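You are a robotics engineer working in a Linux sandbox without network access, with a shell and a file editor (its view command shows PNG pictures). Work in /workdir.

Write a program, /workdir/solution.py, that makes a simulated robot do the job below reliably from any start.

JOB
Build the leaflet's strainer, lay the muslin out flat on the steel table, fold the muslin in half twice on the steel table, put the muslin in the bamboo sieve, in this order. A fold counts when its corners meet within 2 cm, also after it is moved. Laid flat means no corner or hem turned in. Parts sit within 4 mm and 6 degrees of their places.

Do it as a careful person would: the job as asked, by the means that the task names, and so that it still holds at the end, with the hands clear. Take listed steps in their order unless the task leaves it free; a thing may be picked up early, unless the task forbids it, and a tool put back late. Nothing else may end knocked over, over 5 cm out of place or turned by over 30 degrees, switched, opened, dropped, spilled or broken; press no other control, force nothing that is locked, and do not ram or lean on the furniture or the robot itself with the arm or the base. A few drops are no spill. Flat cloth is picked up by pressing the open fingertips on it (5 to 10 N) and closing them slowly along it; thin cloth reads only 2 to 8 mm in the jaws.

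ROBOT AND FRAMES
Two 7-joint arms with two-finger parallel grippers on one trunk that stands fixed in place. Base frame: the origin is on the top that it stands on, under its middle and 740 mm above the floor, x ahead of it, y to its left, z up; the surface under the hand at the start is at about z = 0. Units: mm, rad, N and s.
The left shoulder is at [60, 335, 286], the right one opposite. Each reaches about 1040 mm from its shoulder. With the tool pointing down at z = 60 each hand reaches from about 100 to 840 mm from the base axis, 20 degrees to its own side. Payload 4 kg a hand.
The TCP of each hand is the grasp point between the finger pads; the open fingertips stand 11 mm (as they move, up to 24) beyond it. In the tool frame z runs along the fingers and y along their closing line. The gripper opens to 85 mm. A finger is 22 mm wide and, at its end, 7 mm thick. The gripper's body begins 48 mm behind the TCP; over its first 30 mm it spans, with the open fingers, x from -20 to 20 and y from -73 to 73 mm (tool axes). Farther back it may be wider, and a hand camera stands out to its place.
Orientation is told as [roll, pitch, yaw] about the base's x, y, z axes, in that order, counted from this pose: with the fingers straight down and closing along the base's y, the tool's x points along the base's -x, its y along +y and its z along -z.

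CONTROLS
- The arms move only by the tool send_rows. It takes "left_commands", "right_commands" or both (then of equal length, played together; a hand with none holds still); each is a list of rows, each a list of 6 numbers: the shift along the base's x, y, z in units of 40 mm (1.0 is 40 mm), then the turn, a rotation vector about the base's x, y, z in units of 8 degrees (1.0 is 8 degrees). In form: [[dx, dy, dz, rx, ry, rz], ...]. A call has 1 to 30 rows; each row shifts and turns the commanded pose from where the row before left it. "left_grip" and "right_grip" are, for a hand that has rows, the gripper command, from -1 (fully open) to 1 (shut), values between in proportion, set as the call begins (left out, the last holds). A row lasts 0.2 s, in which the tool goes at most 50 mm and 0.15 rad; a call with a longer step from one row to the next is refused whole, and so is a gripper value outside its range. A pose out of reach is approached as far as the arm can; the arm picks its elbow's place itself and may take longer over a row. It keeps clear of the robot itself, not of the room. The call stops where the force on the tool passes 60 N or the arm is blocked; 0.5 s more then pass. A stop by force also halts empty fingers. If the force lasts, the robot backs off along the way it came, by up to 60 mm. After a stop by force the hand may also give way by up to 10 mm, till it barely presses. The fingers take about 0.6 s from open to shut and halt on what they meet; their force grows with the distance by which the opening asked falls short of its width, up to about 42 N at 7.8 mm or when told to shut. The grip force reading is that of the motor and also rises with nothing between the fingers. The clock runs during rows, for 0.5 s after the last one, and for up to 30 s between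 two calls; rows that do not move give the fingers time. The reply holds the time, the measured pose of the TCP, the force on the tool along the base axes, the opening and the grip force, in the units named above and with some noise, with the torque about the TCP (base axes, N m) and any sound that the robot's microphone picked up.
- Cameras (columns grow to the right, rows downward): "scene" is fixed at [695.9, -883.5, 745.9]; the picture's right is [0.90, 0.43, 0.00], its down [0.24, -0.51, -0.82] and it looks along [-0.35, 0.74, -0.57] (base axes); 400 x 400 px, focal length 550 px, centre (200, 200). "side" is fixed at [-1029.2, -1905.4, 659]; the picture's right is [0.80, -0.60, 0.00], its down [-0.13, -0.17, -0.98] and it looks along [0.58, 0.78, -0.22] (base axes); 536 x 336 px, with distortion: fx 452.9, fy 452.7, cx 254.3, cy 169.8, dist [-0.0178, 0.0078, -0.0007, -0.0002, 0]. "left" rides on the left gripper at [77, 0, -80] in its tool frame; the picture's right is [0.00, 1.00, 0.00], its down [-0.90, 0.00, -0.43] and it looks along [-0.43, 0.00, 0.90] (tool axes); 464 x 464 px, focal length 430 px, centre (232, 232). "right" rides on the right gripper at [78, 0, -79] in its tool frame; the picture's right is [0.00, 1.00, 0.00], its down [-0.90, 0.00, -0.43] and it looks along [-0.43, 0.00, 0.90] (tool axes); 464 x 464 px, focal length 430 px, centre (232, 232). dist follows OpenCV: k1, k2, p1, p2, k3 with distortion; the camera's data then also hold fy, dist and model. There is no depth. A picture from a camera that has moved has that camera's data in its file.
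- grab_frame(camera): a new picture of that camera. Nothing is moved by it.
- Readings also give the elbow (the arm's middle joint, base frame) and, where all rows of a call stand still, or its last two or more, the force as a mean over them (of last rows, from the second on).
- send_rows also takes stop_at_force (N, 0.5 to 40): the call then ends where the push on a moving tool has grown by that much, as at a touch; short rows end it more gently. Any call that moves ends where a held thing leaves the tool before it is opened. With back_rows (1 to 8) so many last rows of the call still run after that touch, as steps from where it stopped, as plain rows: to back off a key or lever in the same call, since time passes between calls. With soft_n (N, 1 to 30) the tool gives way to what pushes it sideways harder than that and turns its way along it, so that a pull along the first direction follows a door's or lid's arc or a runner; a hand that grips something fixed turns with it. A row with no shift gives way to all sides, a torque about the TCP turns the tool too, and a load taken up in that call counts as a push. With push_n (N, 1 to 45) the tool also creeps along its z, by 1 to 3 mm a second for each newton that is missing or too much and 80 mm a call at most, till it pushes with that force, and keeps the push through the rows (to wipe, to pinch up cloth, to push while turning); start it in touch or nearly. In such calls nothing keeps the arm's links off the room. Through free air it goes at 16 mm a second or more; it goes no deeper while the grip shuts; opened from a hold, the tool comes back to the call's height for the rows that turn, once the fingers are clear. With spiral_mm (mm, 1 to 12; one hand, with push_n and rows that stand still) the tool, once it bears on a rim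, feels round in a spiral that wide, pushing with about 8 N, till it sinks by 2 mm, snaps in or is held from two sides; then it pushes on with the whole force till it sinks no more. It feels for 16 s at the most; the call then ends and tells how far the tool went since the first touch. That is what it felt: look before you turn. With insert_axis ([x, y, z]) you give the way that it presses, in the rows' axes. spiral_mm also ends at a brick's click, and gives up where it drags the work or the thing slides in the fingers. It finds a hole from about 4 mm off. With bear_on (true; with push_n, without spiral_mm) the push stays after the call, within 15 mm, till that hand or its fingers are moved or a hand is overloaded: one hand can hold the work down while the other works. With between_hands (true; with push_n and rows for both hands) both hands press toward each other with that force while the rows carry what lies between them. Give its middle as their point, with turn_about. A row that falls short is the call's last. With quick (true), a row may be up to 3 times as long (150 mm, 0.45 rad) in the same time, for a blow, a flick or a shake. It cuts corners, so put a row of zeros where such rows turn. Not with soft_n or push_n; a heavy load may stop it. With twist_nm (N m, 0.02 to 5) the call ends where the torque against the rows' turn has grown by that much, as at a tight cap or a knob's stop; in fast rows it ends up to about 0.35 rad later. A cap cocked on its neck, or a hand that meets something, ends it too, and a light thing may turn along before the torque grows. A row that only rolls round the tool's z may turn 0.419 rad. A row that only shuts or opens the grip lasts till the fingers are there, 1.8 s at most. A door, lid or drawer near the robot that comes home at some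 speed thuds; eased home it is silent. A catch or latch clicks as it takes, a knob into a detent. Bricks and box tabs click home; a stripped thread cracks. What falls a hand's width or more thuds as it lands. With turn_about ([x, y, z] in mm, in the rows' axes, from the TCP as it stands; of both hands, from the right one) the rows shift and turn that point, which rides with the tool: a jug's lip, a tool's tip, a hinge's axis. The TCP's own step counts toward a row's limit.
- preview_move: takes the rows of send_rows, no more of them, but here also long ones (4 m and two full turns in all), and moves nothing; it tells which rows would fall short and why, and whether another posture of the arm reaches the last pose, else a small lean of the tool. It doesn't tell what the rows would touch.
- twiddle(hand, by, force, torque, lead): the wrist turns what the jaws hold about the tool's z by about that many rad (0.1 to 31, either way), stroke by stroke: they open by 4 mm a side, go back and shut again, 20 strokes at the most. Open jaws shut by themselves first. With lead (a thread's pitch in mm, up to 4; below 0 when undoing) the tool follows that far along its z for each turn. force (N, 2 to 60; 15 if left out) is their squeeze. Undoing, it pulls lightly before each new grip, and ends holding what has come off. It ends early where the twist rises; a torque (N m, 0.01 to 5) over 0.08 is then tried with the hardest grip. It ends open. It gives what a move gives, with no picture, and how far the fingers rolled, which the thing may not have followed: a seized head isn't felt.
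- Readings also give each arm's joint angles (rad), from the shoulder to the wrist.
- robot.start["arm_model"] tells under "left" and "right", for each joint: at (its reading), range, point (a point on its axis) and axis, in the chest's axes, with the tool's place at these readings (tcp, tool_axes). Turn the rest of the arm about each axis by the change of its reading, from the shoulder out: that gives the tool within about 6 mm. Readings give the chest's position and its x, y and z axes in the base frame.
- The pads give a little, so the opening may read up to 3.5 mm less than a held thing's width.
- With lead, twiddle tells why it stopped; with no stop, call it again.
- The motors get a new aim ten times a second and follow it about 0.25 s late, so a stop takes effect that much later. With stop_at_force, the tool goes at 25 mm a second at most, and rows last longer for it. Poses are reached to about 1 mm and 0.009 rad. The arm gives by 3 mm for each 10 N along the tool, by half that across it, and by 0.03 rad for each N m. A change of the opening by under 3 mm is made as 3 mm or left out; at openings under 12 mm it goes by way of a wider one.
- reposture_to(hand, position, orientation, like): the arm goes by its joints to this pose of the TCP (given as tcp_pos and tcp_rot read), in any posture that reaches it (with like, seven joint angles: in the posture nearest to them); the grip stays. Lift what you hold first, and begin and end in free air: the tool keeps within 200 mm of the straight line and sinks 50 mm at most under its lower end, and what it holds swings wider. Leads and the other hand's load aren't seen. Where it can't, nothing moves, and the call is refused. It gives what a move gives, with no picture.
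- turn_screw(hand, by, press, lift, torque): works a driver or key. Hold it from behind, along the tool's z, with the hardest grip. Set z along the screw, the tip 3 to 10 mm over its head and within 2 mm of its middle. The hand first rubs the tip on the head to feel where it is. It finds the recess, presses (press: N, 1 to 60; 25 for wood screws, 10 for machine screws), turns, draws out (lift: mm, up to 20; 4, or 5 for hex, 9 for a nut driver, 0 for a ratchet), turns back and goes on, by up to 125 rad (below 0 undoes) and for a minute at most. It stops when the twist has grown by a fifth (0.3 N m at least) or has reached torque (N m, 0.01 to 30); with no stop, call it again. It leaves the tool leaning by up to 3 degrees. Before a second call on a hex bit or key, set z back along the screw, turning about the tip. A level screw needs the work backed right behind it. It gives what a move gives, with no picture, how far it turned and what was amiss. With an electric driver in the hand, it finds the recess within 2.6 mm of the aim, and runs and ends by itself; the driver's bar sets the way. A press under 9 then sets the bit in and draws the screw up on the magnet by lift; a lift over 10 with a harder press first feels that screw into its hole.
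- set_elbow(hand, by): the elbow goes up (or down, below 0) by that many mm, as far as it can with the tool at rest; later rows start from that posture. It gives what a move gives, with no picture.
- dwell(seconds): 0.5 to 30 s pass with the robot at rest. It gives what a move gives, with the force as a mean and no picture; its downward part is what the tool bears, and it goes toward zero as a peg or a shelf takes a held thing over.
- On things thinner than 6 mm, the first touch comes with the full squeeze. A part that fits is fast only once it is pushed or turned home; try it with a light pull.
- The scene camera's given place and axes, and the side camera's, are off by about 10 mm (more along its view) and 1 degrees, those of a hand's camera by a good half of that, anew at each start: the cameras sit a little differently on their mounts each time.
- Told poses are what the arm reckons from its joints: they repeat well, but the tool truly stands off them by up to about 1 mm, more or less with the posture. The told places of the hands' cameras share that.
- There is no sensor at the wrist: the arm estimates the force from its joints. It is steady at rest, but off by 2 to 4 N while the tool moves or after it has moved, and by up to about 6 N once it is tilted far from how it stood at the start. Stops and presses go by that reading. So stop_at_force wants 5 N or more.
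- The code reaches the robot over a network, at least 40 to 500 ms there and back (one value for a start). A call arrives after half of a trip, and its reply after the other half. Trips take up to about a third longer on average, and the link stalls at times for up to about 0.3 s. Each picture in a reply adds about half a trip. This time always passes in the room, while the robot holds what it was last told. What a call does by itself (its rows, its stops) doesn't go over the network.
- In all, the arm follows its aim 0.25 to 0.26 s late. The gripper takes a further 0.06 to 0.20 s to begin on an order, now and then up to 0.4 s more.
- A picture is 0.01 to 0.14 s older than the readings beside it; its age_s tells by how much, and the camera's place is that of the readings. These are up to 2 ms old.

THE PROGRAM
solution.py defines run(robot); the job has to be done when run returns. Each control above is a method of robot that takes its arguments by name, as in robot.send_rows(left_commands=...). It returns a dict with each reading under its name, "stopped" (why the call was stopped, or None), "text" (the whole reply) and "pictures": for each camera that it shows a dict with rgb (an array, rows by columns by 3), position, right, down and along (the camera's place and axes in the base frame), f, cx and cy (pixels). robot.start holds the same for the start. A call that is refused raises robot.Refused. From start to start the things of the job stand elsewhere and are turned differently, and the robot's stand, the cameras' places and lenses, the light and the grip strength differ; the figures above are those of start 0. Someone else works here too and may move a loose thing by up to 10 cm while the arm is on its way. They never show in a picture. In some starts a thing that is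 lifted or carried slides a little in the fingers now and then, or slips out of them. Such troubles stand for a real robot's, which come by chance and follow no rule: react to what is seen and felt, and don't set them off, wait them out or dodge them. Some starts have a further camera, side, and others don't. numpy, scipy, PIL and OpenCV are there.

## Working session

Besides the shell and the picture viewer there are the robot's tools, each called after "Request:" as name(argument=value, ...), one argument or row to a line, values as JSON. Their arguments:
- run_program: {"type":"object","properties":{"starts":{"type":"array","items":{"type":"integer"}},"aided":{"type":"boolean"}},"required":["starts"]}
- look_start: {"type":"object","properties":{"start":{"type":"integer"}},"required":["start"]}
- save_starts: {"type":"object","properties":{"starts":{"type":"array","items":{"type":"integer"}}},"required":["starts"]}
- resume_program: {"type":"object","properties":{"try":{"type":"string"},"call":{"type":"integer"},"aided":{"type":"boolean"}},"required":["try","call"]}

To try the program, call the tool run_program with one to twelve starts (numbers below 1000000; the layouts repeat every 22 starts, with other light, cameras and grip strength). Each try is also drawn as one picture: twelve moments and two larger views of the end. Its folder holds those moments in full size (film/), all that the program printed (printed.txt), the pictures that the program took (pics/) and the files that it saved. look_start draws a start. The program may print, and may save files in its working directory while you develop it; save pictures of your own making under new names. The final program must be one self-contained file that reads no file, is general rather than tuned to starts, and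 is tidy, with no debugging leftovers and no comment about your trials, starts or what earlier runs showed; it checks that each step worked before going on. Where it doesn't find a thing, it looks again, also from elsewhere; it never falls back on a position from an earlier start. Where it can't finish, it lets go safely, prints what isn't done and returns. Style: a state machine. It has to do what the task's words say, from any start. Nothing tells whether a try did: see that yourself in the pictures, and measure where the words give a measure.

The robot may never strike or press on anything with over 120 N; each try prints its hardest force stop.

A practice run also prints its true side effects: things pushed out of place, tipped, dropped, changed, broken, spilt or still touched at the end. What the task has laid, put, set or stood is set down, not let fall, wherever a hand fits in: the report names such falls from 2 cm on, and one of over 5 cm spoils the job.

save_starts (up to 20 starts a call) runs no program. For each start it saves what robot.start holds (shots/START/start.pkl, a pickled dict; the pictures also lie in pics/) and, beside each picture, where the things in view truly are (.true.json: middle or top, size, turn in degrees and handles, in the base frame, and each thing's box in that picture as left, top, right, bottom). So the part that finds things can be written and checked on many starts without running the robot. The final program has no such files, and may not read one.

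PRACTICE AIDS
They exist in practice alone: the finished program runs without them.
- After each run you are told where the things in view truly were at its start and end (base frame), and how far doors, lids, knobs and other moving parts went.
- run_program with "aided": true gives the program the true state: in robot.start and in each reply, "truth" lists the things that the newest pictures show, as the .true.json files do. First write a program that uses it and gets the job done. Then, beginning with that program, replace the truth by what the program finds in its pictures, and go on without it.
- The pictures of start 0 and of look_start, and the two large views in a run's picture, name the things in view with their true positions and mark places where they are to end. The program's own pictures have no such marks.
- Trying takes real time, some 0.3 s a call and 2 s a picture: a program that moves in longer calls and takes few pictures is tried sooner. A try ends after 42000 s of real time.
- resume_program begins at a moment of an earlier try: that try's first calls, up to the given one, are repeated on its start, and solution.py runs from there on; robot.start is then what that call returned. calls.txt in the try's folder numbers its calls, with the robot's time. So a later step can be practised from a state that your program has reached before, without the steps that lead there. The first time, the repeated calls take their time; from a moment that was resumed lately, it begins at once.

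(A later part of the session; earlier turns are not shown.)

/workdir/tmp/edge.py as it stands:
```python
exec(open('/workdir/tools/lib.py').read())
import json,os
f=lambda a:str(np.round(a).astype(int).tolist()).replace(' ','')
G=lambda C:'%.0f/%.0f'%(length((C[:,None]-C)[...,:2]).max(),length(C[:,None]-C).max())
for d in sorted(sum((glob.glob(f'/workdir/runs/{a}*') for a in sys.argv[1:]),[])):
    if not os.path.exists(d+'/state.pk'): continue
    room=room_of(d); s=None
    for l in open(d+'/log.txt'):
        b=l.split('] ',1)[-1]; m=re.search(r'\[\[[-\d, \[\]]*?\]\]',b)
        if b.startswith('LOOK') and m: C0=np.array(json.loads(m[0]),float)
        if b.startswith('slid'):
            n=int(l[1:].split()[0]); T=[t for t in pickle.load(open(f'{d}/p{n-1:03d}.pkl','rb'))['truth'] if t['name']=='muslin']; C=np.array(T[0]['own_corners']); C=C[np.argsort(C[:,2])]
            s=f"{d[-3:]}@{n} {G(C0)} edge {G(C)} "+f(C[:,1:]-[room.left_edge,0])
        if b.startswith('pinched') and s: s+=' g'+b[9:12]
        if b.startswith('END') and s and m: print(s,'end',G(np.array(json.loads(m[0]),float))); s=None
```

Request:
run_program(
  starts=[226,227,228,229,230,231,232,233,234,235,236,237],
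  aided=true,
)

```text
start 226: the program ran to its end; ended at 691 s after 316 calls; force stops 0; side effects: none; picture: runs/098_start226/film.png
truly, at the start (base frame, mm): sieve batten middle [459.0, 272.0, 13.0], turned -90.0 degrees; sieve batten middle [621.0, 278.0, 13.0], turned -93.0 degrees; bamboo sieve middle [248.0, 204.0, 21.0], turned 9.0 degrees; muslin middle [382.0, -44.0, 13.0], its own corners [[496.0, -64.0, 1.0], [445.0, 15.0, 2.0], [317.0, -115.0, 1.0], [361.0, -146.0, 1.0]], 23% lying open; steel table top [320.0, -4.0, 0.0], turned 90.0 degrees; bamboo sieve top [248.0, 204.0, 4.0], turned -171.0 degrees; strainer leaflet middle [612.0, -137.0, 133.0], turned -88.0 degrees; light switch rocker middle [735.0, 200.0, 453.0], turned to 7.0 degrees (shut -7.0, open 7.0); blue syrup pan middle [340.0, -320.0, 38.0], turned 0.0 degrees
truly, at the end (base frame, mm): sieve batten middle [340.0, -375.0, 79.0], turned 0.0 degrees; sieve batten middle [341.0, -265.0, 79.0], turned -180.0 degrees; bamboo sieve middle [341.0, -319.0, 104.0], turned 0.0 degrees; muslin middle [345.0, -321.0, 90.0], its own corners [[272.0, -252.0, 100.0], [271.0, -240.0, 88.0], [270.0, -245.0, 96.0], [270.0, -249.0, 96.0]], 26% lying open; steel table top [320.0, -4.0, 0.0], turned 90.0 degrees; bamboo sieve top [341.0, -319.0, 87.0], turned -180.0 degrees; blue syrup pan middle [340.0, -320.0, 38.0], turned 0.0 degrees; light switch rocker middle [735.0, 200.0, 453.0], turned to 7.0 degrees (shut -7.0, open 7.0); strainer leaflet middle [612.0, -137.0, 133.0], turned -88.0 degrees
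truly, parts that move: light switch rocker turns from -7 (shut) to 7 (open) degrees: 7 at the start, 7 to 7 on the way, 7 at the end
Done.

start 227: the program ran to its end; ended at 998 s after 436 calls; force stops 0; side effects: none; picture: runs/098_start227/film.png
truly, at the start (base frame, mm): sieve batten middle [473.0, 302.0, 13.0], turned -90.0 degrees; sieve batten middle [592.0, 279.0, 13.0], turned 89.0 degrees; bamboo sieve middle [295.0, 264.0, 21.0], turned 170.0 degrees; muslin middle [302.0, -28.0, 11.0], its own corners [[416.0, -55.0, 1.0], [366.0, 20.0, 2.0], [212.0, -26.0, 1.0], [192.0, -157.0, 1.0]], 30% lying open; steel table top [320.0, -4.0, 0.0], turned 90.0 degrees; bamboo sieve top [295.0, 264.0, 4.0], turned -10.0 degrees; strainer leaflet middle [593.0, -94.0, 133.0], turned -91.0 degrees; light switch rocker middle [734.0, 200.0, 453.0], turned to 7.0 degrees (shut -7.0, open 7.0); blue syrup pan middle [340.0, -320.0, 38.0], turned 0.0 degrees
truly, at the end (base frame, mm): sieve batten middle [341.0, -375.0, 79.0], turned 0.0 degrees; sieve batten middle [341.0, -265.0, 79.0], turned -180.0 degrees; bamboo sieve middle [341.0, -318.0, 104.0], turned -180.0 degrees; muslin middle [365.0, 369.0, 5.0], its own corners [[372.0, 482.0, -15.0], [358.0, 465.0, 17.0], [365.0, 467.0, 7.0], [336.0, 466.0, 17.0]], 26% lying open; steel table top [320.0, -4.0, 0.0], turned 90.0 degrees; bamboo sieve top [341.0, -318.0, 87.0], turned -180.0 degrees; blue syrup pan middle [340.0, -320.0, 38.0], turned 0.0 degrees; light switch rocker middle [734.0, 200.0, 453.0], turned to 7.0 degrees (shut -7.0, open 7.0)
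truly, parts that move: light switch rocker turns from -7 (shut) to 7 (open) degrees: 7 at the start, 7 to 7 on the way, 7 at the end
ADD_BATTEN: the batten is not between the fingers
ADD_BATTEN: stopped in row 5 (left hand): the held thing left the tool; the commanded pose is now the measured one
LAY_OUT: the muslin is not between the fingers
STOW: the muslin has not come to the table's edge
Done.

start 228: the program ran to its end; ended at 962 s after 414 calls; force stops 0; side effects: none; picture: runs/098_start228/film.png
truly, at the start (base frame, mm): sieve batten middle [455.0, 307.0, 13.0], turned -90.0 degrees; sieve batten middle [605.0, 271.0, 13.0], turned -72.0 degrees; bamboo sieve middle [269.0, 246.0, 21.0], turned 28.0 degrees; muslin middle [327.0, -68.0, 15.0], its own corners [[445.0, -82.0, 1.0], [393.0, -8.0, 1.0], [276.0, -82.0, 4.0], [253.0, -160.0, 1.0]], 24% lying open; steel table top [320.0, -4.0, 0.0], turned 90.0 degrees; bamboo sieve top [269.0, 246.0, 4.0], turned -152.0 degrees; strainer leaflet middle [608.0, -121.0, 133.0], turned -95.0 degrees; light switch rocker middle [734.0, 200.0, 453.0], turned to 7.0 degrees (shut -7.0, open 7.0); blue syrup pan middle [340.0, -320.0, 38.0], turned 0.0 degrees
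truly, at the end (base frame, mm): sieve batten middle [340.0, -375.0, 79.0], turned 0.0 degrees; sieve batten middle [340.0, -265.0, 79.0], turned 0.0 degrees; bamboo sieve middle [341.0, -320.0, 104.0], turned 0.0 degrees; muslin middle [353.0, -329.0, 91.0], its own corners [[288.0, -246.0, 96.0], [274.0, -257.0, 97.0], [285.0, -255.0, 92.0], [286.0, -247.0, 90.0]], 26% lying open; steel table top [320.0, -4.0, 0.0], turned 90.0 degrees; bamboo sieve top [341.0, -320.0, 87.0], turned 180.0 degrees; blue syrup pan middle [340.0, -320.0, 38.0], turned 0.0 degrees; light switch rocker middle [734.0, 200.0, 453.0], turned to 7.0 degrees (shut -7.0, open 7.0); strainer leaflet middle [610.0, -121.0, 133.0], turned -95.0 degrees
truly, parts that move: light switch rocker turns from -7 (shut) to 7 (open) degrees: 7 at the start, 7 to 7 on the way, 7 at the end
ADD_SIEVE: the fingers met something above the sieve
Done.

start 229: the program ran to its end; ended at 494 s after 226 calls; force stops 0; side effects: none; picture: runs/098_start229/film.png
truly, at the start (base frame, mm): sieve batten middle [466.0, 250.0, 13.0], turned -90.0 degrees; sieve batten middle [602.0, 236.0, 13.0], turned 137.0 degrees; bamboo sieve middle [284.0, 208.0, 21.0], turned 72.0 degrees; muslin middle [299.0, -77.0, 16.0], its own corners [[401.0, -110.0, 1.0], [358.0, -21.0, 2.0], [204.0, -40.0, 4.0], [217.0, -161.0, 1.0]], 21% lying open; steel table top [320.0, -55.0, 0.0], turned 90.0 degrees; bamboo sieve top [284.0, 208.0, 4.0], turned -108.0 degrees; strainer leaflet middle [620.0, -114.0, 133.0], turned -93.0 degrees; light switch rocker middle [735.0, 150.0, 453.0], turned to 7.0 degrees (shut -7.0, open 7.0); blue syrup pan middle [340.0, -370.0, 38.0], turned 0.0 degrees
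truly, at the end (base frame, mm): sieve batten middle [341.0, -424.0, 79.0], turned 0.0 degrees; sieve batten middle [341.0, -313.0, 79.0], turned 180.0 degrees; bamboo sieve middle [284.0, 208.0, 21.0], turned 72.0 degrees; muslin middle [299.0, -77.0, 16.0], its own corners [[401.0, -110.0, 1.0], [358.0, -21.0, 2.0], [204.0, -40.0, 4.0], [217.0, -161.0, 1.0]], 21% lying open; steel table top [320.0, -55.0, 0.0], turned 90.0 degrees; bamboo sieve top [284.0, 208.0, 4.0], turned -108.0 degrees; blue syrup pan middle [340.0, -369.0, 38.0], turned 0.0 degrees; light switch rocker middle [735.0, 150.0, 453.0], turned to 7.0 degrees (shut -7.0, open 7.0)
truly, parts that move: light switch rocker turns from -7 (shut) to 7 (open) degrees: 7 at the start, 7 to 7 on the way, 7 at the end
ADD_SIEVE: the sieve is not where it was
ADD_SIEVE: the sieve is not where it was
ADD_SIEVE: the sieve is not where it was
ADD_SIEVE: the sieve is not where it was
ADD_SIEVE: the sieve is not where it was
ADD_SIEVE: the sieve is not where it was
ADD_SIEVE: the sieve is not where it was
ADD_SIEVE: the sieve is not where it was
Not done: building the strainer, laying the muslin out flat, folding the muslin twice, putting the muslin in the sieve.

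start 230: the program ran to its end; ended at 778 s after 342 calls; force stops 0; side effects: none; picture: runs/098_start230/film.png
truly, at the start (base frame, mm): sieve batten middle [448.0, 312.0, 13.0], turned -98.0 degrees; sieve batten middle [594.0, 312.0, 13.0], turned -66.0 degrees; bamboo sieve middle [244.0, 220.0, 21.0], turned 95.0 degrees; muslin middle [380.0, -42.0, 16.0], its own corners [[486.0, -92.0, 1.0], [465.0, 6.0, 2.0], [295.0, -72.0, 1.0], [322.0, -144.0, 1.0]], 24% lying open; steel table top [320.0, -4.0, 0.0], turned 90.0 degrees; bamboo sieve top [244.0, 220.0, 4.0], turned -85.0 degrees; strainer leaflet middle [600.0, -118.0, 133.0], turned -83.0 degrees; light switch rocker middle [735.0, 200.0, 453.0], turned to 7.0 degrees (shut -7.0, open 7.0); blue syrup pan middle [340.0, -320.0, 38.0], turned 0.0 degrees
truly, at the end (base frame, mm): sieve batten middle [340.0, -375.0, 79.0], turned 0.0 degrees; sieve batten middle [340.0, -265.0, 79.0], turned 0.0 degrees; bamboo sieve middle [341.0, -319.0, 104.0], turned 90.0 degrees; muslin middle [351.0, -321.0, 89.0], its own corners [[281.0, -248.0, 99.0], [280.0, -243.0, 90.0], [270.0, -249.0, 90.0], [278.0, -245.0, 95.0]], 26% lying open; steel table top [320.0, -4.0, 0.0], turned 90.0 degrees; bamboo sieve top [341.0, -319.0, 87.0], turned -180.0 degrees; blue syrup pan middle [340.0, -320.0, 38.0], turned 0.0 degrees; light switch rocker middle [735.0, 200.0, 453.0], turned to 7.0 degrees (shut -7.0, open 7.0); strainer leaflet middle [600.0, -118.0, 133.0], turned -83.0 degrees
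truly, parts that move: light switch rocker turns from -7 (shut) to 7 (open) degrees: 7 at the start, 7 to 7 on the way, 7 at the end
Done.

start 231: the program ran to its end; ended at 827 s after 361 calls; force stops 0; side effects: none; picture: runs/098_start231/film.png
truly, at the start (base frame, mm): sieve batten middle [460.0, 290.0, 13.0], turned -88.0 degrees; sieve batten middle [575.0, 210.0, 13.0], turned -91.0 degrees; bamboo sieve middle [311.0, 260.0, 21.0], turned 3.0 degrees; muslin middle [349.0, 15.0, 15.0], its own corners [[467.0, -4.0, 4.0], [419.0, 71.0, 1.0], [286.0, -18.0, 1.0], [314.0, -83.0, 3.0]], 24% lying open; steel table top [320.0, -4.0, 0.0], turned 90.0 degrees; bamboo sieve top [311.0, 260.0, 4.0], turned -177.0 degrees; strainer leaflet middle [605.0, -160.0, 133.0], turned -92.0 degrees; blue syrup pan middle [340.0, -320.0, 38.0], turned 0.0 degrees; light switch rocker middle [734.0, 200.0, 453.0], turned to 7.0 degrees (shut -7.0, open 7.0)
truly, at the end (base frame, mm): sieve batten middle [342.0, -264.0, 79.0], turned 0.0 degrees; sieve batten middle [340.0, -374.0, 79.0], turned 0.0 degrees; bamboo sieve middle [341.0, -319.0, 104.0], turned 0.0 degrees; muslin middle [339.0, -327.0, 93.0], its own corners [[285.0, -241.0, 90.0], [288.0, -242.0, 90.0], [281.0, -246.0, 94.0], [291.0, -252.0, 96.0]], 23% lying open; steel table top [320.0, -4.0, 0.0], turned 90.0 degrees; bamboo sieve top [341.0, -319.0, 87.0], turned 180.0 degrees; blue syrup pan middle [340.0, -319.0, 38.0], turned 0.0 degrees; strainer leaflet middle [605.0, -160.0, 133.0], turned -92.0 degrees; light switch rocker middle [734.0, 200.0, 453.0], turned to 7.0 degrees (shut -7.0, open 7.0)
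truly, parts that move: light switch rocker turns from -7 (shut) to 7 (open) degrees: 7 at the start, 7 to 7 on the way, 7 at the end
Done.

start 232: the program ran to its end; ended at 948 s after 381 calls; force stops 0; side effects: none; picture: runs/098_start232/film.png
truly, at the start (base frame, mm): sieve batten middle [495.0, 222.0, 13.0], turned -89.0 degrees; sieve batten middle [629.0, 295.0, 13.0], turned -80.0 degrees; bamboo sieve middle [269.0, 219.0, 21.0], turned -100.0 degrees; muslin middle [258.0, -27.0, 16.0], its own corners [[380.0, 12.0, 2.0], [315.0, 80.0, 2.0], [193.0, -60.0, 1.0], [263.0, -137.0, 1.0]], 27% lying open; bamboo sieve top [269.0, 219.0, 4.0], turned 80.0 degrees; strainer leaflet middle [602.0, -176.0, 133.0], turned -91.0 degrees; light switch rocker middle [735.0, 200.0, 453.0], turned to 7.0 degrees (shut -7.0, open 7.0); blue syrup pan middle [340.0, -320.0, 38.0], turned 0.0 degrees
truly, at the end (base frame, mm): sieve batten middle [340.0, -375.0, 79.0], turned 0.0 degrees; sieve batten middle [341.0, -265.0, 79.0], turned 0.0 degrees; bamboo sieve middle [340.0, -319.0, 104.0], turned -90.0 degrees; muslin middle [336.0, -331.0, 94.0], its own corners [[288.0, -237.0, 91.0], [277.0, -245.0, 88.0], [285.0, -245.0, 99.0], [286.0, -253.0, 96.0]], 24% lying open; steel table top [320.0, -4.0, 0.0], turned 90.0 degrees; bamboo sieve top [340.0, -319.0, 87.0], turned 180.0 degrees; blue syrup pan middle [340.0, -320.0, 38.0], turned 0.0 degrees; strainer leaflet middle [602.0, -176.0, 133.0], turned -91.0 degrees; light switch rocker middle [735.0, 200.0, 453.0], turned to 7.0 degrees (shut -7.0, open 7.0)
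truly, parts that move: light switch rocker turns from -7 (shut) to 7 (open) degrees: 7 at the start, 7 to 7 on the way, 7 at the end
ADD_SIEVE: stopped in row 5 (right hand): the held thing left the tool; the commanded pose is now the measured one
ADD_SIEVE: stopped in row 4 (right hand): the held thing left the tool; the commanded pose is now the measured one
Done.

start 233: the program ran to its end; ended at 919 s after 423 calls; force stops 0; side effects: none; picture: runs/098_start233/film.png
truly, at the start (base frame, mm): sieve batten middle [451.0, 262.0, 13.0], turned -89.0 degrees; sieve batten middle [556.0, 225.0, 13.0], turned -65.0 degrees; bamboo sieve middle [273.0, 264.0, 21.0], turned 12.0 degrees; muslin middle [288.0, 19.0, 16.0], its own corners [[396.0, 32.0, 4.0], [325.0, 86.0, 1.0], [246.0, -22.0, 12.0], [278.0, -93.0, 1.0]], 23% lying open; steel table top [320.0, -4.0, 0.0], turned 90.0 degrees; bamboo sieve top [273.0, 264.0, 4.0], turned -168.0 degrees; strainer leaflet middle [607.0, -159.0, 133.0], turned -96.0 degrees; light switch rocker middle [734.0, 200.0, 453.0], turned to 7.0 degrees (shut -7.0, open 7.0); blue syrup pan middle [340.0, -320.0, 38.0], turned 0.0 degrees
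truly, at the end (base frame, mm): sieve batten middle [341.0, -374.0, 79.0], turned 0.0 degrees; sieve batten middle [341.0, -264.0, 79.0], turned -180.0 degrees; bamboo sieve middle [342.0, -317.0, 104.0], turned 0.0 degrees; muslin middle [346.0, -317.0, 90.0], its own corners [[263.0, -246.0, 89.0], [267.0, -242.0, 97.0], [270.0, -245.0, 97.0], [265.0, -248.0, 88.0]], 26% lying open; steel table top [320.0, -4.0, 0.0], turned 90.0 degrees; bamboo sieve top [342.0, -317.0, 87.0], turned -180.0 degrees; blue syrup pan middle [340.0, -319.0, 38.0], turned 0.0 degrees; strainer leaflet middle [608.0, -159.0, 133.0], turned -96.0 degrees; light switch rocker middle [734.0, 200.0, 453.0], turned to 7.0 degrees (shut -7.0, open 7.0)
truly, parts that move: light switch rocker turns from -7 (shut) to 7 (open) degrees: 7 at the start, 7 to 7 on the way, 7 at the end
ADD_BATTEN: stopped in row 20 (left hand): the held thing left the tool; the commanded pose is now the measured one
ADD_BATTEN: stopped in row 4 (left hand): the held thing left the tool; the commanded pose is now the measured one
Done.

start 234: the program ran to its end; ended at 751 s after 305 calls; force stops 0; side effects: none; picture: runs/098_start234/film.png
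truly, at the start (base frame, mm): sieve batten middle [436.0, 286.0, 13.0], turned -112.0 degrees; sieve batten middle [594.0, 298.0, 13.0], turned 58.0 degrees; bamboo sieve middle [229.0, 214.0, 21.0], turned -89.0 degrees; muslin middle [296.0, -33.0, 15.0], its own corners [[411.0, -34.0, 1.0], [353.0, 38.0, 2.0], [229.0, -60.0, 5.0], [232.0, -128.0, 1.0]], 23% lying open; steel table top [320.0, -4.0, 0.0], turned 90.0 degrees; bamboo sieve top [229.0, 214.0, 4.0], turned 91.0 degrees; strainer leaflet middle [590.0, -178.0, 133.0], turned -91.0 degrees; blue syrup pan middle [340.0, -320.0, 38.0], turned 0.0 degrees; light switch rocker middle [735.0, 200.0, 453.0], turned to 7.0 degrees (shut -7.0, open 7.0)
truly, at the end (base frame, mm): sieve batten middle [341.0, -375.0, 79.0], turned -180.0 degrees; sieve batten middle [341.0, -266.0, 79.0], turned 0.0 degrees; bamboo sieve middle [340.0, -320.0, 104.0], turned -90.0 degrees; muslin middle [349.0, -322.0, 91.0], its own corners [[267.0, -248.0, 94.0], [274.0, -253.0, 99.0], [271.0, -255.0, 97.0], [275.0, -244.0, 88.0]], 26% lying open; steel table top [320.0, -4.0, 0.0], turned 90.0 degrees; bamboo sieve top [340.0, -320.0, 87.0], turned -180.0 degrees; blue syrup pan middle [340.0, -320.0, 38.0], turned 0.0 degrees; strainer leaflet middle [590.0, -178.0, 133.0], turned -91.0 degrees; light switch rocker middle [735.0, 200.0, 453.0], turned to 7.0 degrees (shut -7.0, open 7.0)
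truly, parts that move: light switch rocker turns from -7 (shut) to 7 (open) degrees: 7 at the start, 7 to 7 on the way, 7 at the end
Done.

start 235: the program ran to its end; ended at 725 s after 301 calls; force stops 0; side effects: none; picture: runs/098_start235/film.png
truly, at the start (base frame, mm): sieve batten middle [442.0, 260.0, 13.0], turned -86.0 degrees; sieve batten middle [590.0, 158.0, 13.0], turned -50.0 degrees; bamboo sieve middle [269.0, 189.0, 21.0], turned 75.0 degrees; muslin middle [382.0, -80.0, 14.0], its own corners [[494.0, -103.0, 1.0], [461.0, -7.0, 1.0], [313.0, -92.0, 1.0], [300.0, -174.0, 1.0]], 26% lying open; steel table top [320.0, -54.0, 0.0], turned 90.0 degrees; bamboo sieve top [269.0, 189.0, 4.0], turned -105.0 degrees; strainer leaflet middle [610.0, -188.0, 133.0], turned -90.0 degrees; light switch rocker middle [734.0, 150.0, 453.0], turned to 7.0 degrees (shut -7.0, open 7.0); blue syrup pan middle [340.0, -370.0, 38.0], turned 0.0 degrees
truly, at the end (base frame, mm): sieve batten middle [341.0, -425.0, 79.0], turned 0.0 degrees; sieve batten middle [341.0, -316.0, 79.0], turned 0.0 degrees; bamboo sieve middle [341.0, -369.0, 104.0], turned 90.0 degrees; muslin middle [340.0, -375.0, 90.0], its own corners [[272.0, -299.0, 99.0], [270.0, -303.0, 101.0], [269.0, -295.0, 95.0], [269.0, -316.0, 92.0]], 25% lying open; steel table top [320.0, -54.0, 0.0], turned 90.0 degrees; bamboo sieve top [341.0, -369.0, 87.0], turned -180.0 degrees; blue syrup pan middle [340.0, -370.0, 38.0], turned 0.0 degrees; strainer leaflet middle [610.0, -188.0, 133.0], turned -90.0 degrees
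truly, parts that move: light switch rocker turns from -7 (shut) to 7 (open) degrees: 7 at the start, 7 to 7 on the way, 7 at the end
Done.

start 236: the program ran to its end; ended at 589 s after 282 calls; force stops 0; side effects: none; picture: runs/098_start236/film.png
truly, at the start (base frame, mm): sieve batten middle [442.0, 219.0, 13.0], turned -84.0 degrees; sieve batten middle [590.0, 238.0, 13.0], turned -44.0 degrees; bamboo sieve middle [245.0, 278.0, 21.0], turned 6.0 degrees; muslin middle [298.0, -41.0, 14.0], its own corners [[413.0, -60.0, 3.0], [362.0, 12.0, 2.0], [226.0, -43.0, 1.0], [212.0, -123.0, 1.0]], 23% lying open; steel table top [320.0, -4.0, 0.0], turned 90.0 degrees; bamboo sieve top [245.0, 278.0, 4.0], turned -174.0 degrees; light switch rocker middle [735.0, 200.0, 453.0], turned to 7.0 degrees (shut -7.0, open 7.0); strainer leaflet middle [613.0, -194.0, 133.0], turned -93.0 degrees; blue syrup pan middle [340.0, -320.0, 38.0], turned 0.0 degrees
truly, at the end (base frame, mm): sieve batten middle [340.0, -376.0, 79.0], turned 0.0 degrees; sieve batten middle [340.0, -266.0, 79.0], turned 0.0 degrees; bamboo sieve middle [340.0, -320.0, 104.0], turned 0.0 degrees; muslin middle [352.0, -324.0, 92.0], its own corners [[263.0, -266.0, 90.0], [268.0, -262.0, 95.0], [268.0, -259.0, 96.0], [282.0, -245.0, 99.0]], 26% lying open; steel table top [320.0, -4.0, 0.0], turned 90.0 degrees; bamboo sieve top [340.0, -320.0, 87.0], turned 180.0 degrees; blue syrup pan middle [340.0, -320.0, 38.0], turned 0.0 degrees; strainer leaflet middle [613.0, -194.0, 133.0], turned -93.0 degrees; light switch rocker middle [735.0, 200.0, 453.0], turned to 7.0 degrees (shut -7.0, open 7.0)
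truly, parts that move: light switch rocker turns from -7 (shut) to 7 (open) degrees: 7 at the start, 7 to 7 on the way, 7 at the end
Done.

start 237: the program ran to its end; ended at 747 s after 318 calls; force stops 0; side effects: none; picture: runs/098_start237/film.png
truly, at the start (base frame, mm): sieve batten middle [459.0, 315.0, 13.0], turned -89.0 degrees; sieve batten middle [530.0, 196.0, 13.0], turned 91.0 degrees; bamboo sieve middle [251.0, 209.0, 21.0], turned -94.0 degrees; muslin middle [312.0, -73.0, 16.0], its own corners [[433.0, -80.0, 6.0], [370.0, -15.0, 1.0], [218.0, -80.0, 1.0], [323.0, -198.0, 1.0]], 25% lying open; steel table top [320.0, -4.0, 0.0], turned 90.0 degrees; bamboo sieve top [251.0, 209.0, 4.0], turned 86.0 degrees; light switch rocker middle [734.0, 200.0, 453.0], turned to 7.0 degrees (shut -7.0, open 7.0); strainer leaflet middle [594.0, -169.0, 133.0], turned -86.0 degrees; blue syrup pan middle [340.0, -320.0, 38.0], turned 0.0 degrees
truly, at the end (base frame, mm): sieve batten middle [340.0, -265.0, 79.0], turned 0.0 degrees; sieve batten middle [341.0, -375.0, 79.0], turned -180.0 degrees; bamboo sieve middle [340.0, -319.0, 104.0], turned -90.0 degrees; muslin middle [344.0, -327.0, 93.0], its own corners [[286.0, -238.0, 94.0], [294.0, -241.0, 93.0], [287.0, -236.0, 89.0], [289.0, -237.0, 93.0]], 24% lying open; steel table top [320.0, -4.0, 0.0], turned 90.0 degrees; bamboo sieve top [340.0, -319.0, 87.0], turned -180.0 degrees; blue syrup pan middle [340.0, -320.0, 38.0], turned 0.0 degrees; strainer leaflet middle [594.0, -169.0, 133.0], turned -86.0 degrees; light switch rocker middle [734.0, 200.0, 453.0], turned to 7.0 degrees (shut -7.0, open 7.0)
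truly, parts that move: light switch rocker turns from -7 (shut) to 7 (open) degrees: 7 at the start, 7 to 7 on the way, 7 at the end
Done.
```

```bash
cd /workdir && python3 tools/fs.py 098; python3 tmp/edge.py 098
```

```text
== 98_start226 d16 r246 .21 LAY@119T .69 LAY@135Hq .86 sm...... .94
   F@185#1 g2.0,2.0 .48<2/6,4/4> x[-1,-1,-3,2] tu .48<1/6,4/4>
   F@210#2 g3.3,3.5 .25<7/12> x6,10 SQ6@227 .24<7/13> x6,8 SQ16@239 .24<7/16> x5,8 SQ26@251 .24<7/16> x5,7 PRESS@263. .25<5/12> x7,10 rise11,15
   ST@274 .23<15/26> g2.9 END<12/17> r1782 r1782
== 98_start227 d16 !ot between the fingers !s now the measured one r403 .27 LAY@195Tq !ot between the fingers .29 LAY@209T .38 LAY@223T .79 LAY@238H .8 sm...... .84 sm.... .89
   F@318#1 g2.0,1.6 .46<38/39,11/20> x[-14,0,-12,0] tu .47<40/41,10/20>
   F@344#2 g3.1,3.1 .24<40/44> x23,14 SQ6@361 .24<41/44> x23,16 SQ16@373 .24<41/44> x22,14 SQ26@385 .24<40/45> x21,15 PRESS@397. .25<42/43> x23,20 rise7,20
   ST@408 .05<39/51> !me to the table's edge END<39/51> .22<39/51> r2383
== 98_start228 d16 !ething above the sieve r290 .23 LAY@141T .82 sm...... .95 sm. .29 LAY@210T .88 sm....... .94 sm... .94
   F@283#1 g1.5,1.5 .49<6/6,4/4> x[-4,4,2,0] tu .48<6/7,4/4>
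   F@308#2 g2.5,4.0 .26<25/25> x14,26 SQ6@325 .25<21/21> x10,18 SQ16@337 .26<21/21> x9,18 SQ26@349 .25<13/15> x6,11 PRESS@361. .26<19/19> x12,21 rise8,20
   ST@372 .23<18/22> g2.5 END<18/18> r2443 r2443
== 98_start229 d26 !ve is not where it was ! ! ! ! ! ! ! r455
== 98_start230 d26 r304 .22 LAY@150T .83 sm...... .95 sm. .97
   F@211#1 g2.0,1.7 .49<3/10,6/6> x[-2,2,4,2] tu .49<3/10,7/7>
   F@237#2 g2.4,3.1 .25<19/24> x4,6 SQ6@254 .25<16/23> x4,7 SQ16@266 .24<16/23> x4,7 SQ26@278 .24<14/22> x3,6 PRESS@290. .24<11/15> x3,4 rise12,15
   ST@301 .22<10/18> g2.7 END<12/14> r1967 r1967
== 98_start231 d26 r247 .22 LAY@117T .74 LAY@133H .7 LAY@147H .94 sm.. .92 sm... .93
   F@197#1 g1.6,6.7 P .93<306/306,295/295>
   F@208#1 g1.6,6.7 P .92<304/304,295/295> sm.. .92<307/307,297/297>
   F@234#1 g2.4,4.5 .48<16/20,16/17> x[-2,-5,11,2] tu .48<16/20,17/18>
   F@261#2 g3.5,4.0 .23<16/17> x5,3 SQ6@276 .23<16/18> x5,4 SQ16@288 .24<16/16> x5,6 SQ26@300 .24<16/16> x5,6 PRESS@312. .25<10/11> x8,14 rise8,17
   ST@323 .23<10/18> g2.9 END<13/14> RETRIEVE@355 r2276
== 98_start232 d26 !s now the measured one !s now the measured one r347 .24 LAY@159T .71 LAY@173Tq .94 sm.... .95 sm.. .68 LAY@227H .93
   F@241#1 g6.4,2.0 P .92<296/296,294/294>
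   F@252#1 g2.0,2.0 .48<11/11,8/10> x[-3,-1,6,-2] tu .48<13/13,9/11>
   F@277#2 g3.6,3.6 .24<22/22> x6,9 SQ6@294 .24<17/22> x6,10 SQ16@306 .24<16/23> x8,12 SQ26@318 .24<14/23> x6,11 PRESS@330. .24<16/20> x10,15 rise11,20
   ST@341 .22<15/20> g2.8 END<16/17> r2353 r2353
== 98_start233 d26 !s now the measured one !s now the measured one r395 .23 LAY@192T .71 LAY@208H .71 LAY@222H .93 sm..... .92 sm.... .93
   F@292#1 g2.0,1.7 .48<8/12,1/2> x[0,-6,3,2] tu .47<9/12,1/1>
   F@317#2 g4.0,3.3 .25<19/21> x12,16 SQ6@334 .25<15/17> x8,11 SQ16@346 .25<13/16> x7,12 SQ26@358 .24<12/15> x5,8 PRESS@370. .25<8/11> x5,10 rise9,14
   ST@381 .23<13/16> g2.6 END<7/11> r2218 r2218
== 98_start234 d26 r274 .22 LAY@118T .66 LAY@134H .96 sm.. .97
   F@163#1 g1.9,6.7 P .96<299/299,312/312>
   F@174#1 g2.2,5.5 .49<9/12,2/2> x[0,-3,4,1] tu .49<8/11,2/2>
   F@199#2 g4.4,3.0 .24<22/24> x11,14 SQ6@216 .24<17/21> x11,10 SQ16@228 .24<13/18> x7,7 SQ26@240 .24<13/20> x5,4 PRESS@252. .24<15/17> x7,9 rise9,15
   ST@263 .22<17/21> g3.3 END<12/15> r1857 r1857
== 98_start235 d26 r260 .24 LAY@121T .85 LAY@137Hq .92 sm... .93
   F@170#1 g1.6,1.6 .49<5/5,12/20> x[-1,2,0,0] tu .48<6/6,13/20>
   F@197#2 g3.2,3.2 .24<24/24> x6,12 SQ6@214 .24<24/24> x5,9 SQ16@226 .24<24/24> x5,9 SQ26@238 .24<21/21> x5,6 PRESS@250. .24<20/21> x5,6 rise13,16
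   ST@261 .22<21/25> g3.2 END<21/21> r1740 r1740
== 98_start236 d26 r245 .22 LAY@117T .84 LAY@133H .96
   F@147#1 g2.1,8.0 P .95<308/308,296/296>
   F@158#1 g2.1,2.1 .5<24/24,12/12> x[2,-6,15,2] tu .5<22/23,12/12>
   F@183#2 g2.9,3.6 .25<30/30> x8,14 SQ6@198 .25<29/30> x8,16 SQ16@210 .25<29/30> x8,14 SQ26@222 .25<27/28> x6,12 PRESS@234. .25<29/30> x12,24 rise5,24
   ST@245 .22<30/31> g2.9 END<28/30> RETRIEVE@276 r1525
== 98_start237 d16 r262 .22 LAY@120T .3 LAY@138T .82 sm..... .95
   F@189#1 g2.0,2.0 .48<10/10,8/8> x[-3,1,4,-3] tu .49<9/9,9/9>
   F@214#2 g3.6,3.2 .24<16/17> x5,7 SQ6@229 .24<10/12> x4,6 SQ16@241 .24<9/13> x2,4 SQ26@253 .24<7/11> x4,6 PRESS@265. .24<5/8> x3,6 rise10,13
   ST@276 .22<6/9> g2.8 END<9/9> r2000 r2000
226@287 15/26 edge 15/26 [[25,-28],[33,-20],[36,-17],[38,-6]] g2.9 end 12/17
227@420 39/51 edge 39/51 [[34,-15],[19,7],[17,17],[18,17]] end 39/51
228@385 18/22 edge 18/22 [[24,-10],[28,-4],[27,-2],[34,4]] g2.5 end 18/18
230@314 10/18 edge 10/18 [[33,-16],[30,-12],[30,-7],[36,1]] g2.7 end 12/14
231@335 10/18 edge 10/18 [[34,-12],[35,-12],[42,3],[32,6]] g2.9 end 13/14
232@353 15/20 edge 15/20 [[34,-11],[35,-11],[29,-3],[37,2]] g2.8 end 16/17
233@394 13/16 edge 13/16 [[31,-24],[27,-22],[39,-13],[37,-11]] g2.6 end 7/11
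234@275 17/21 edge 17/21 [[28,-13],[36,-10],[35,0],[34,2]] g3.3 end 12/15
235@273 21/25 edge 21/25 [[34,-25],[39,-9],[23,-7],[39,-1]] g3.2 end 21/21
236@257 30/31 edge 30/31 [[29,-5],[33,-2],[37,-1],[28,3]] g2.9 end 28/30
237@289 6/9 edge 6/9 [[34,-20],[36,-15],[40,-13],[35,-12]] g2.8 end 9/9
```

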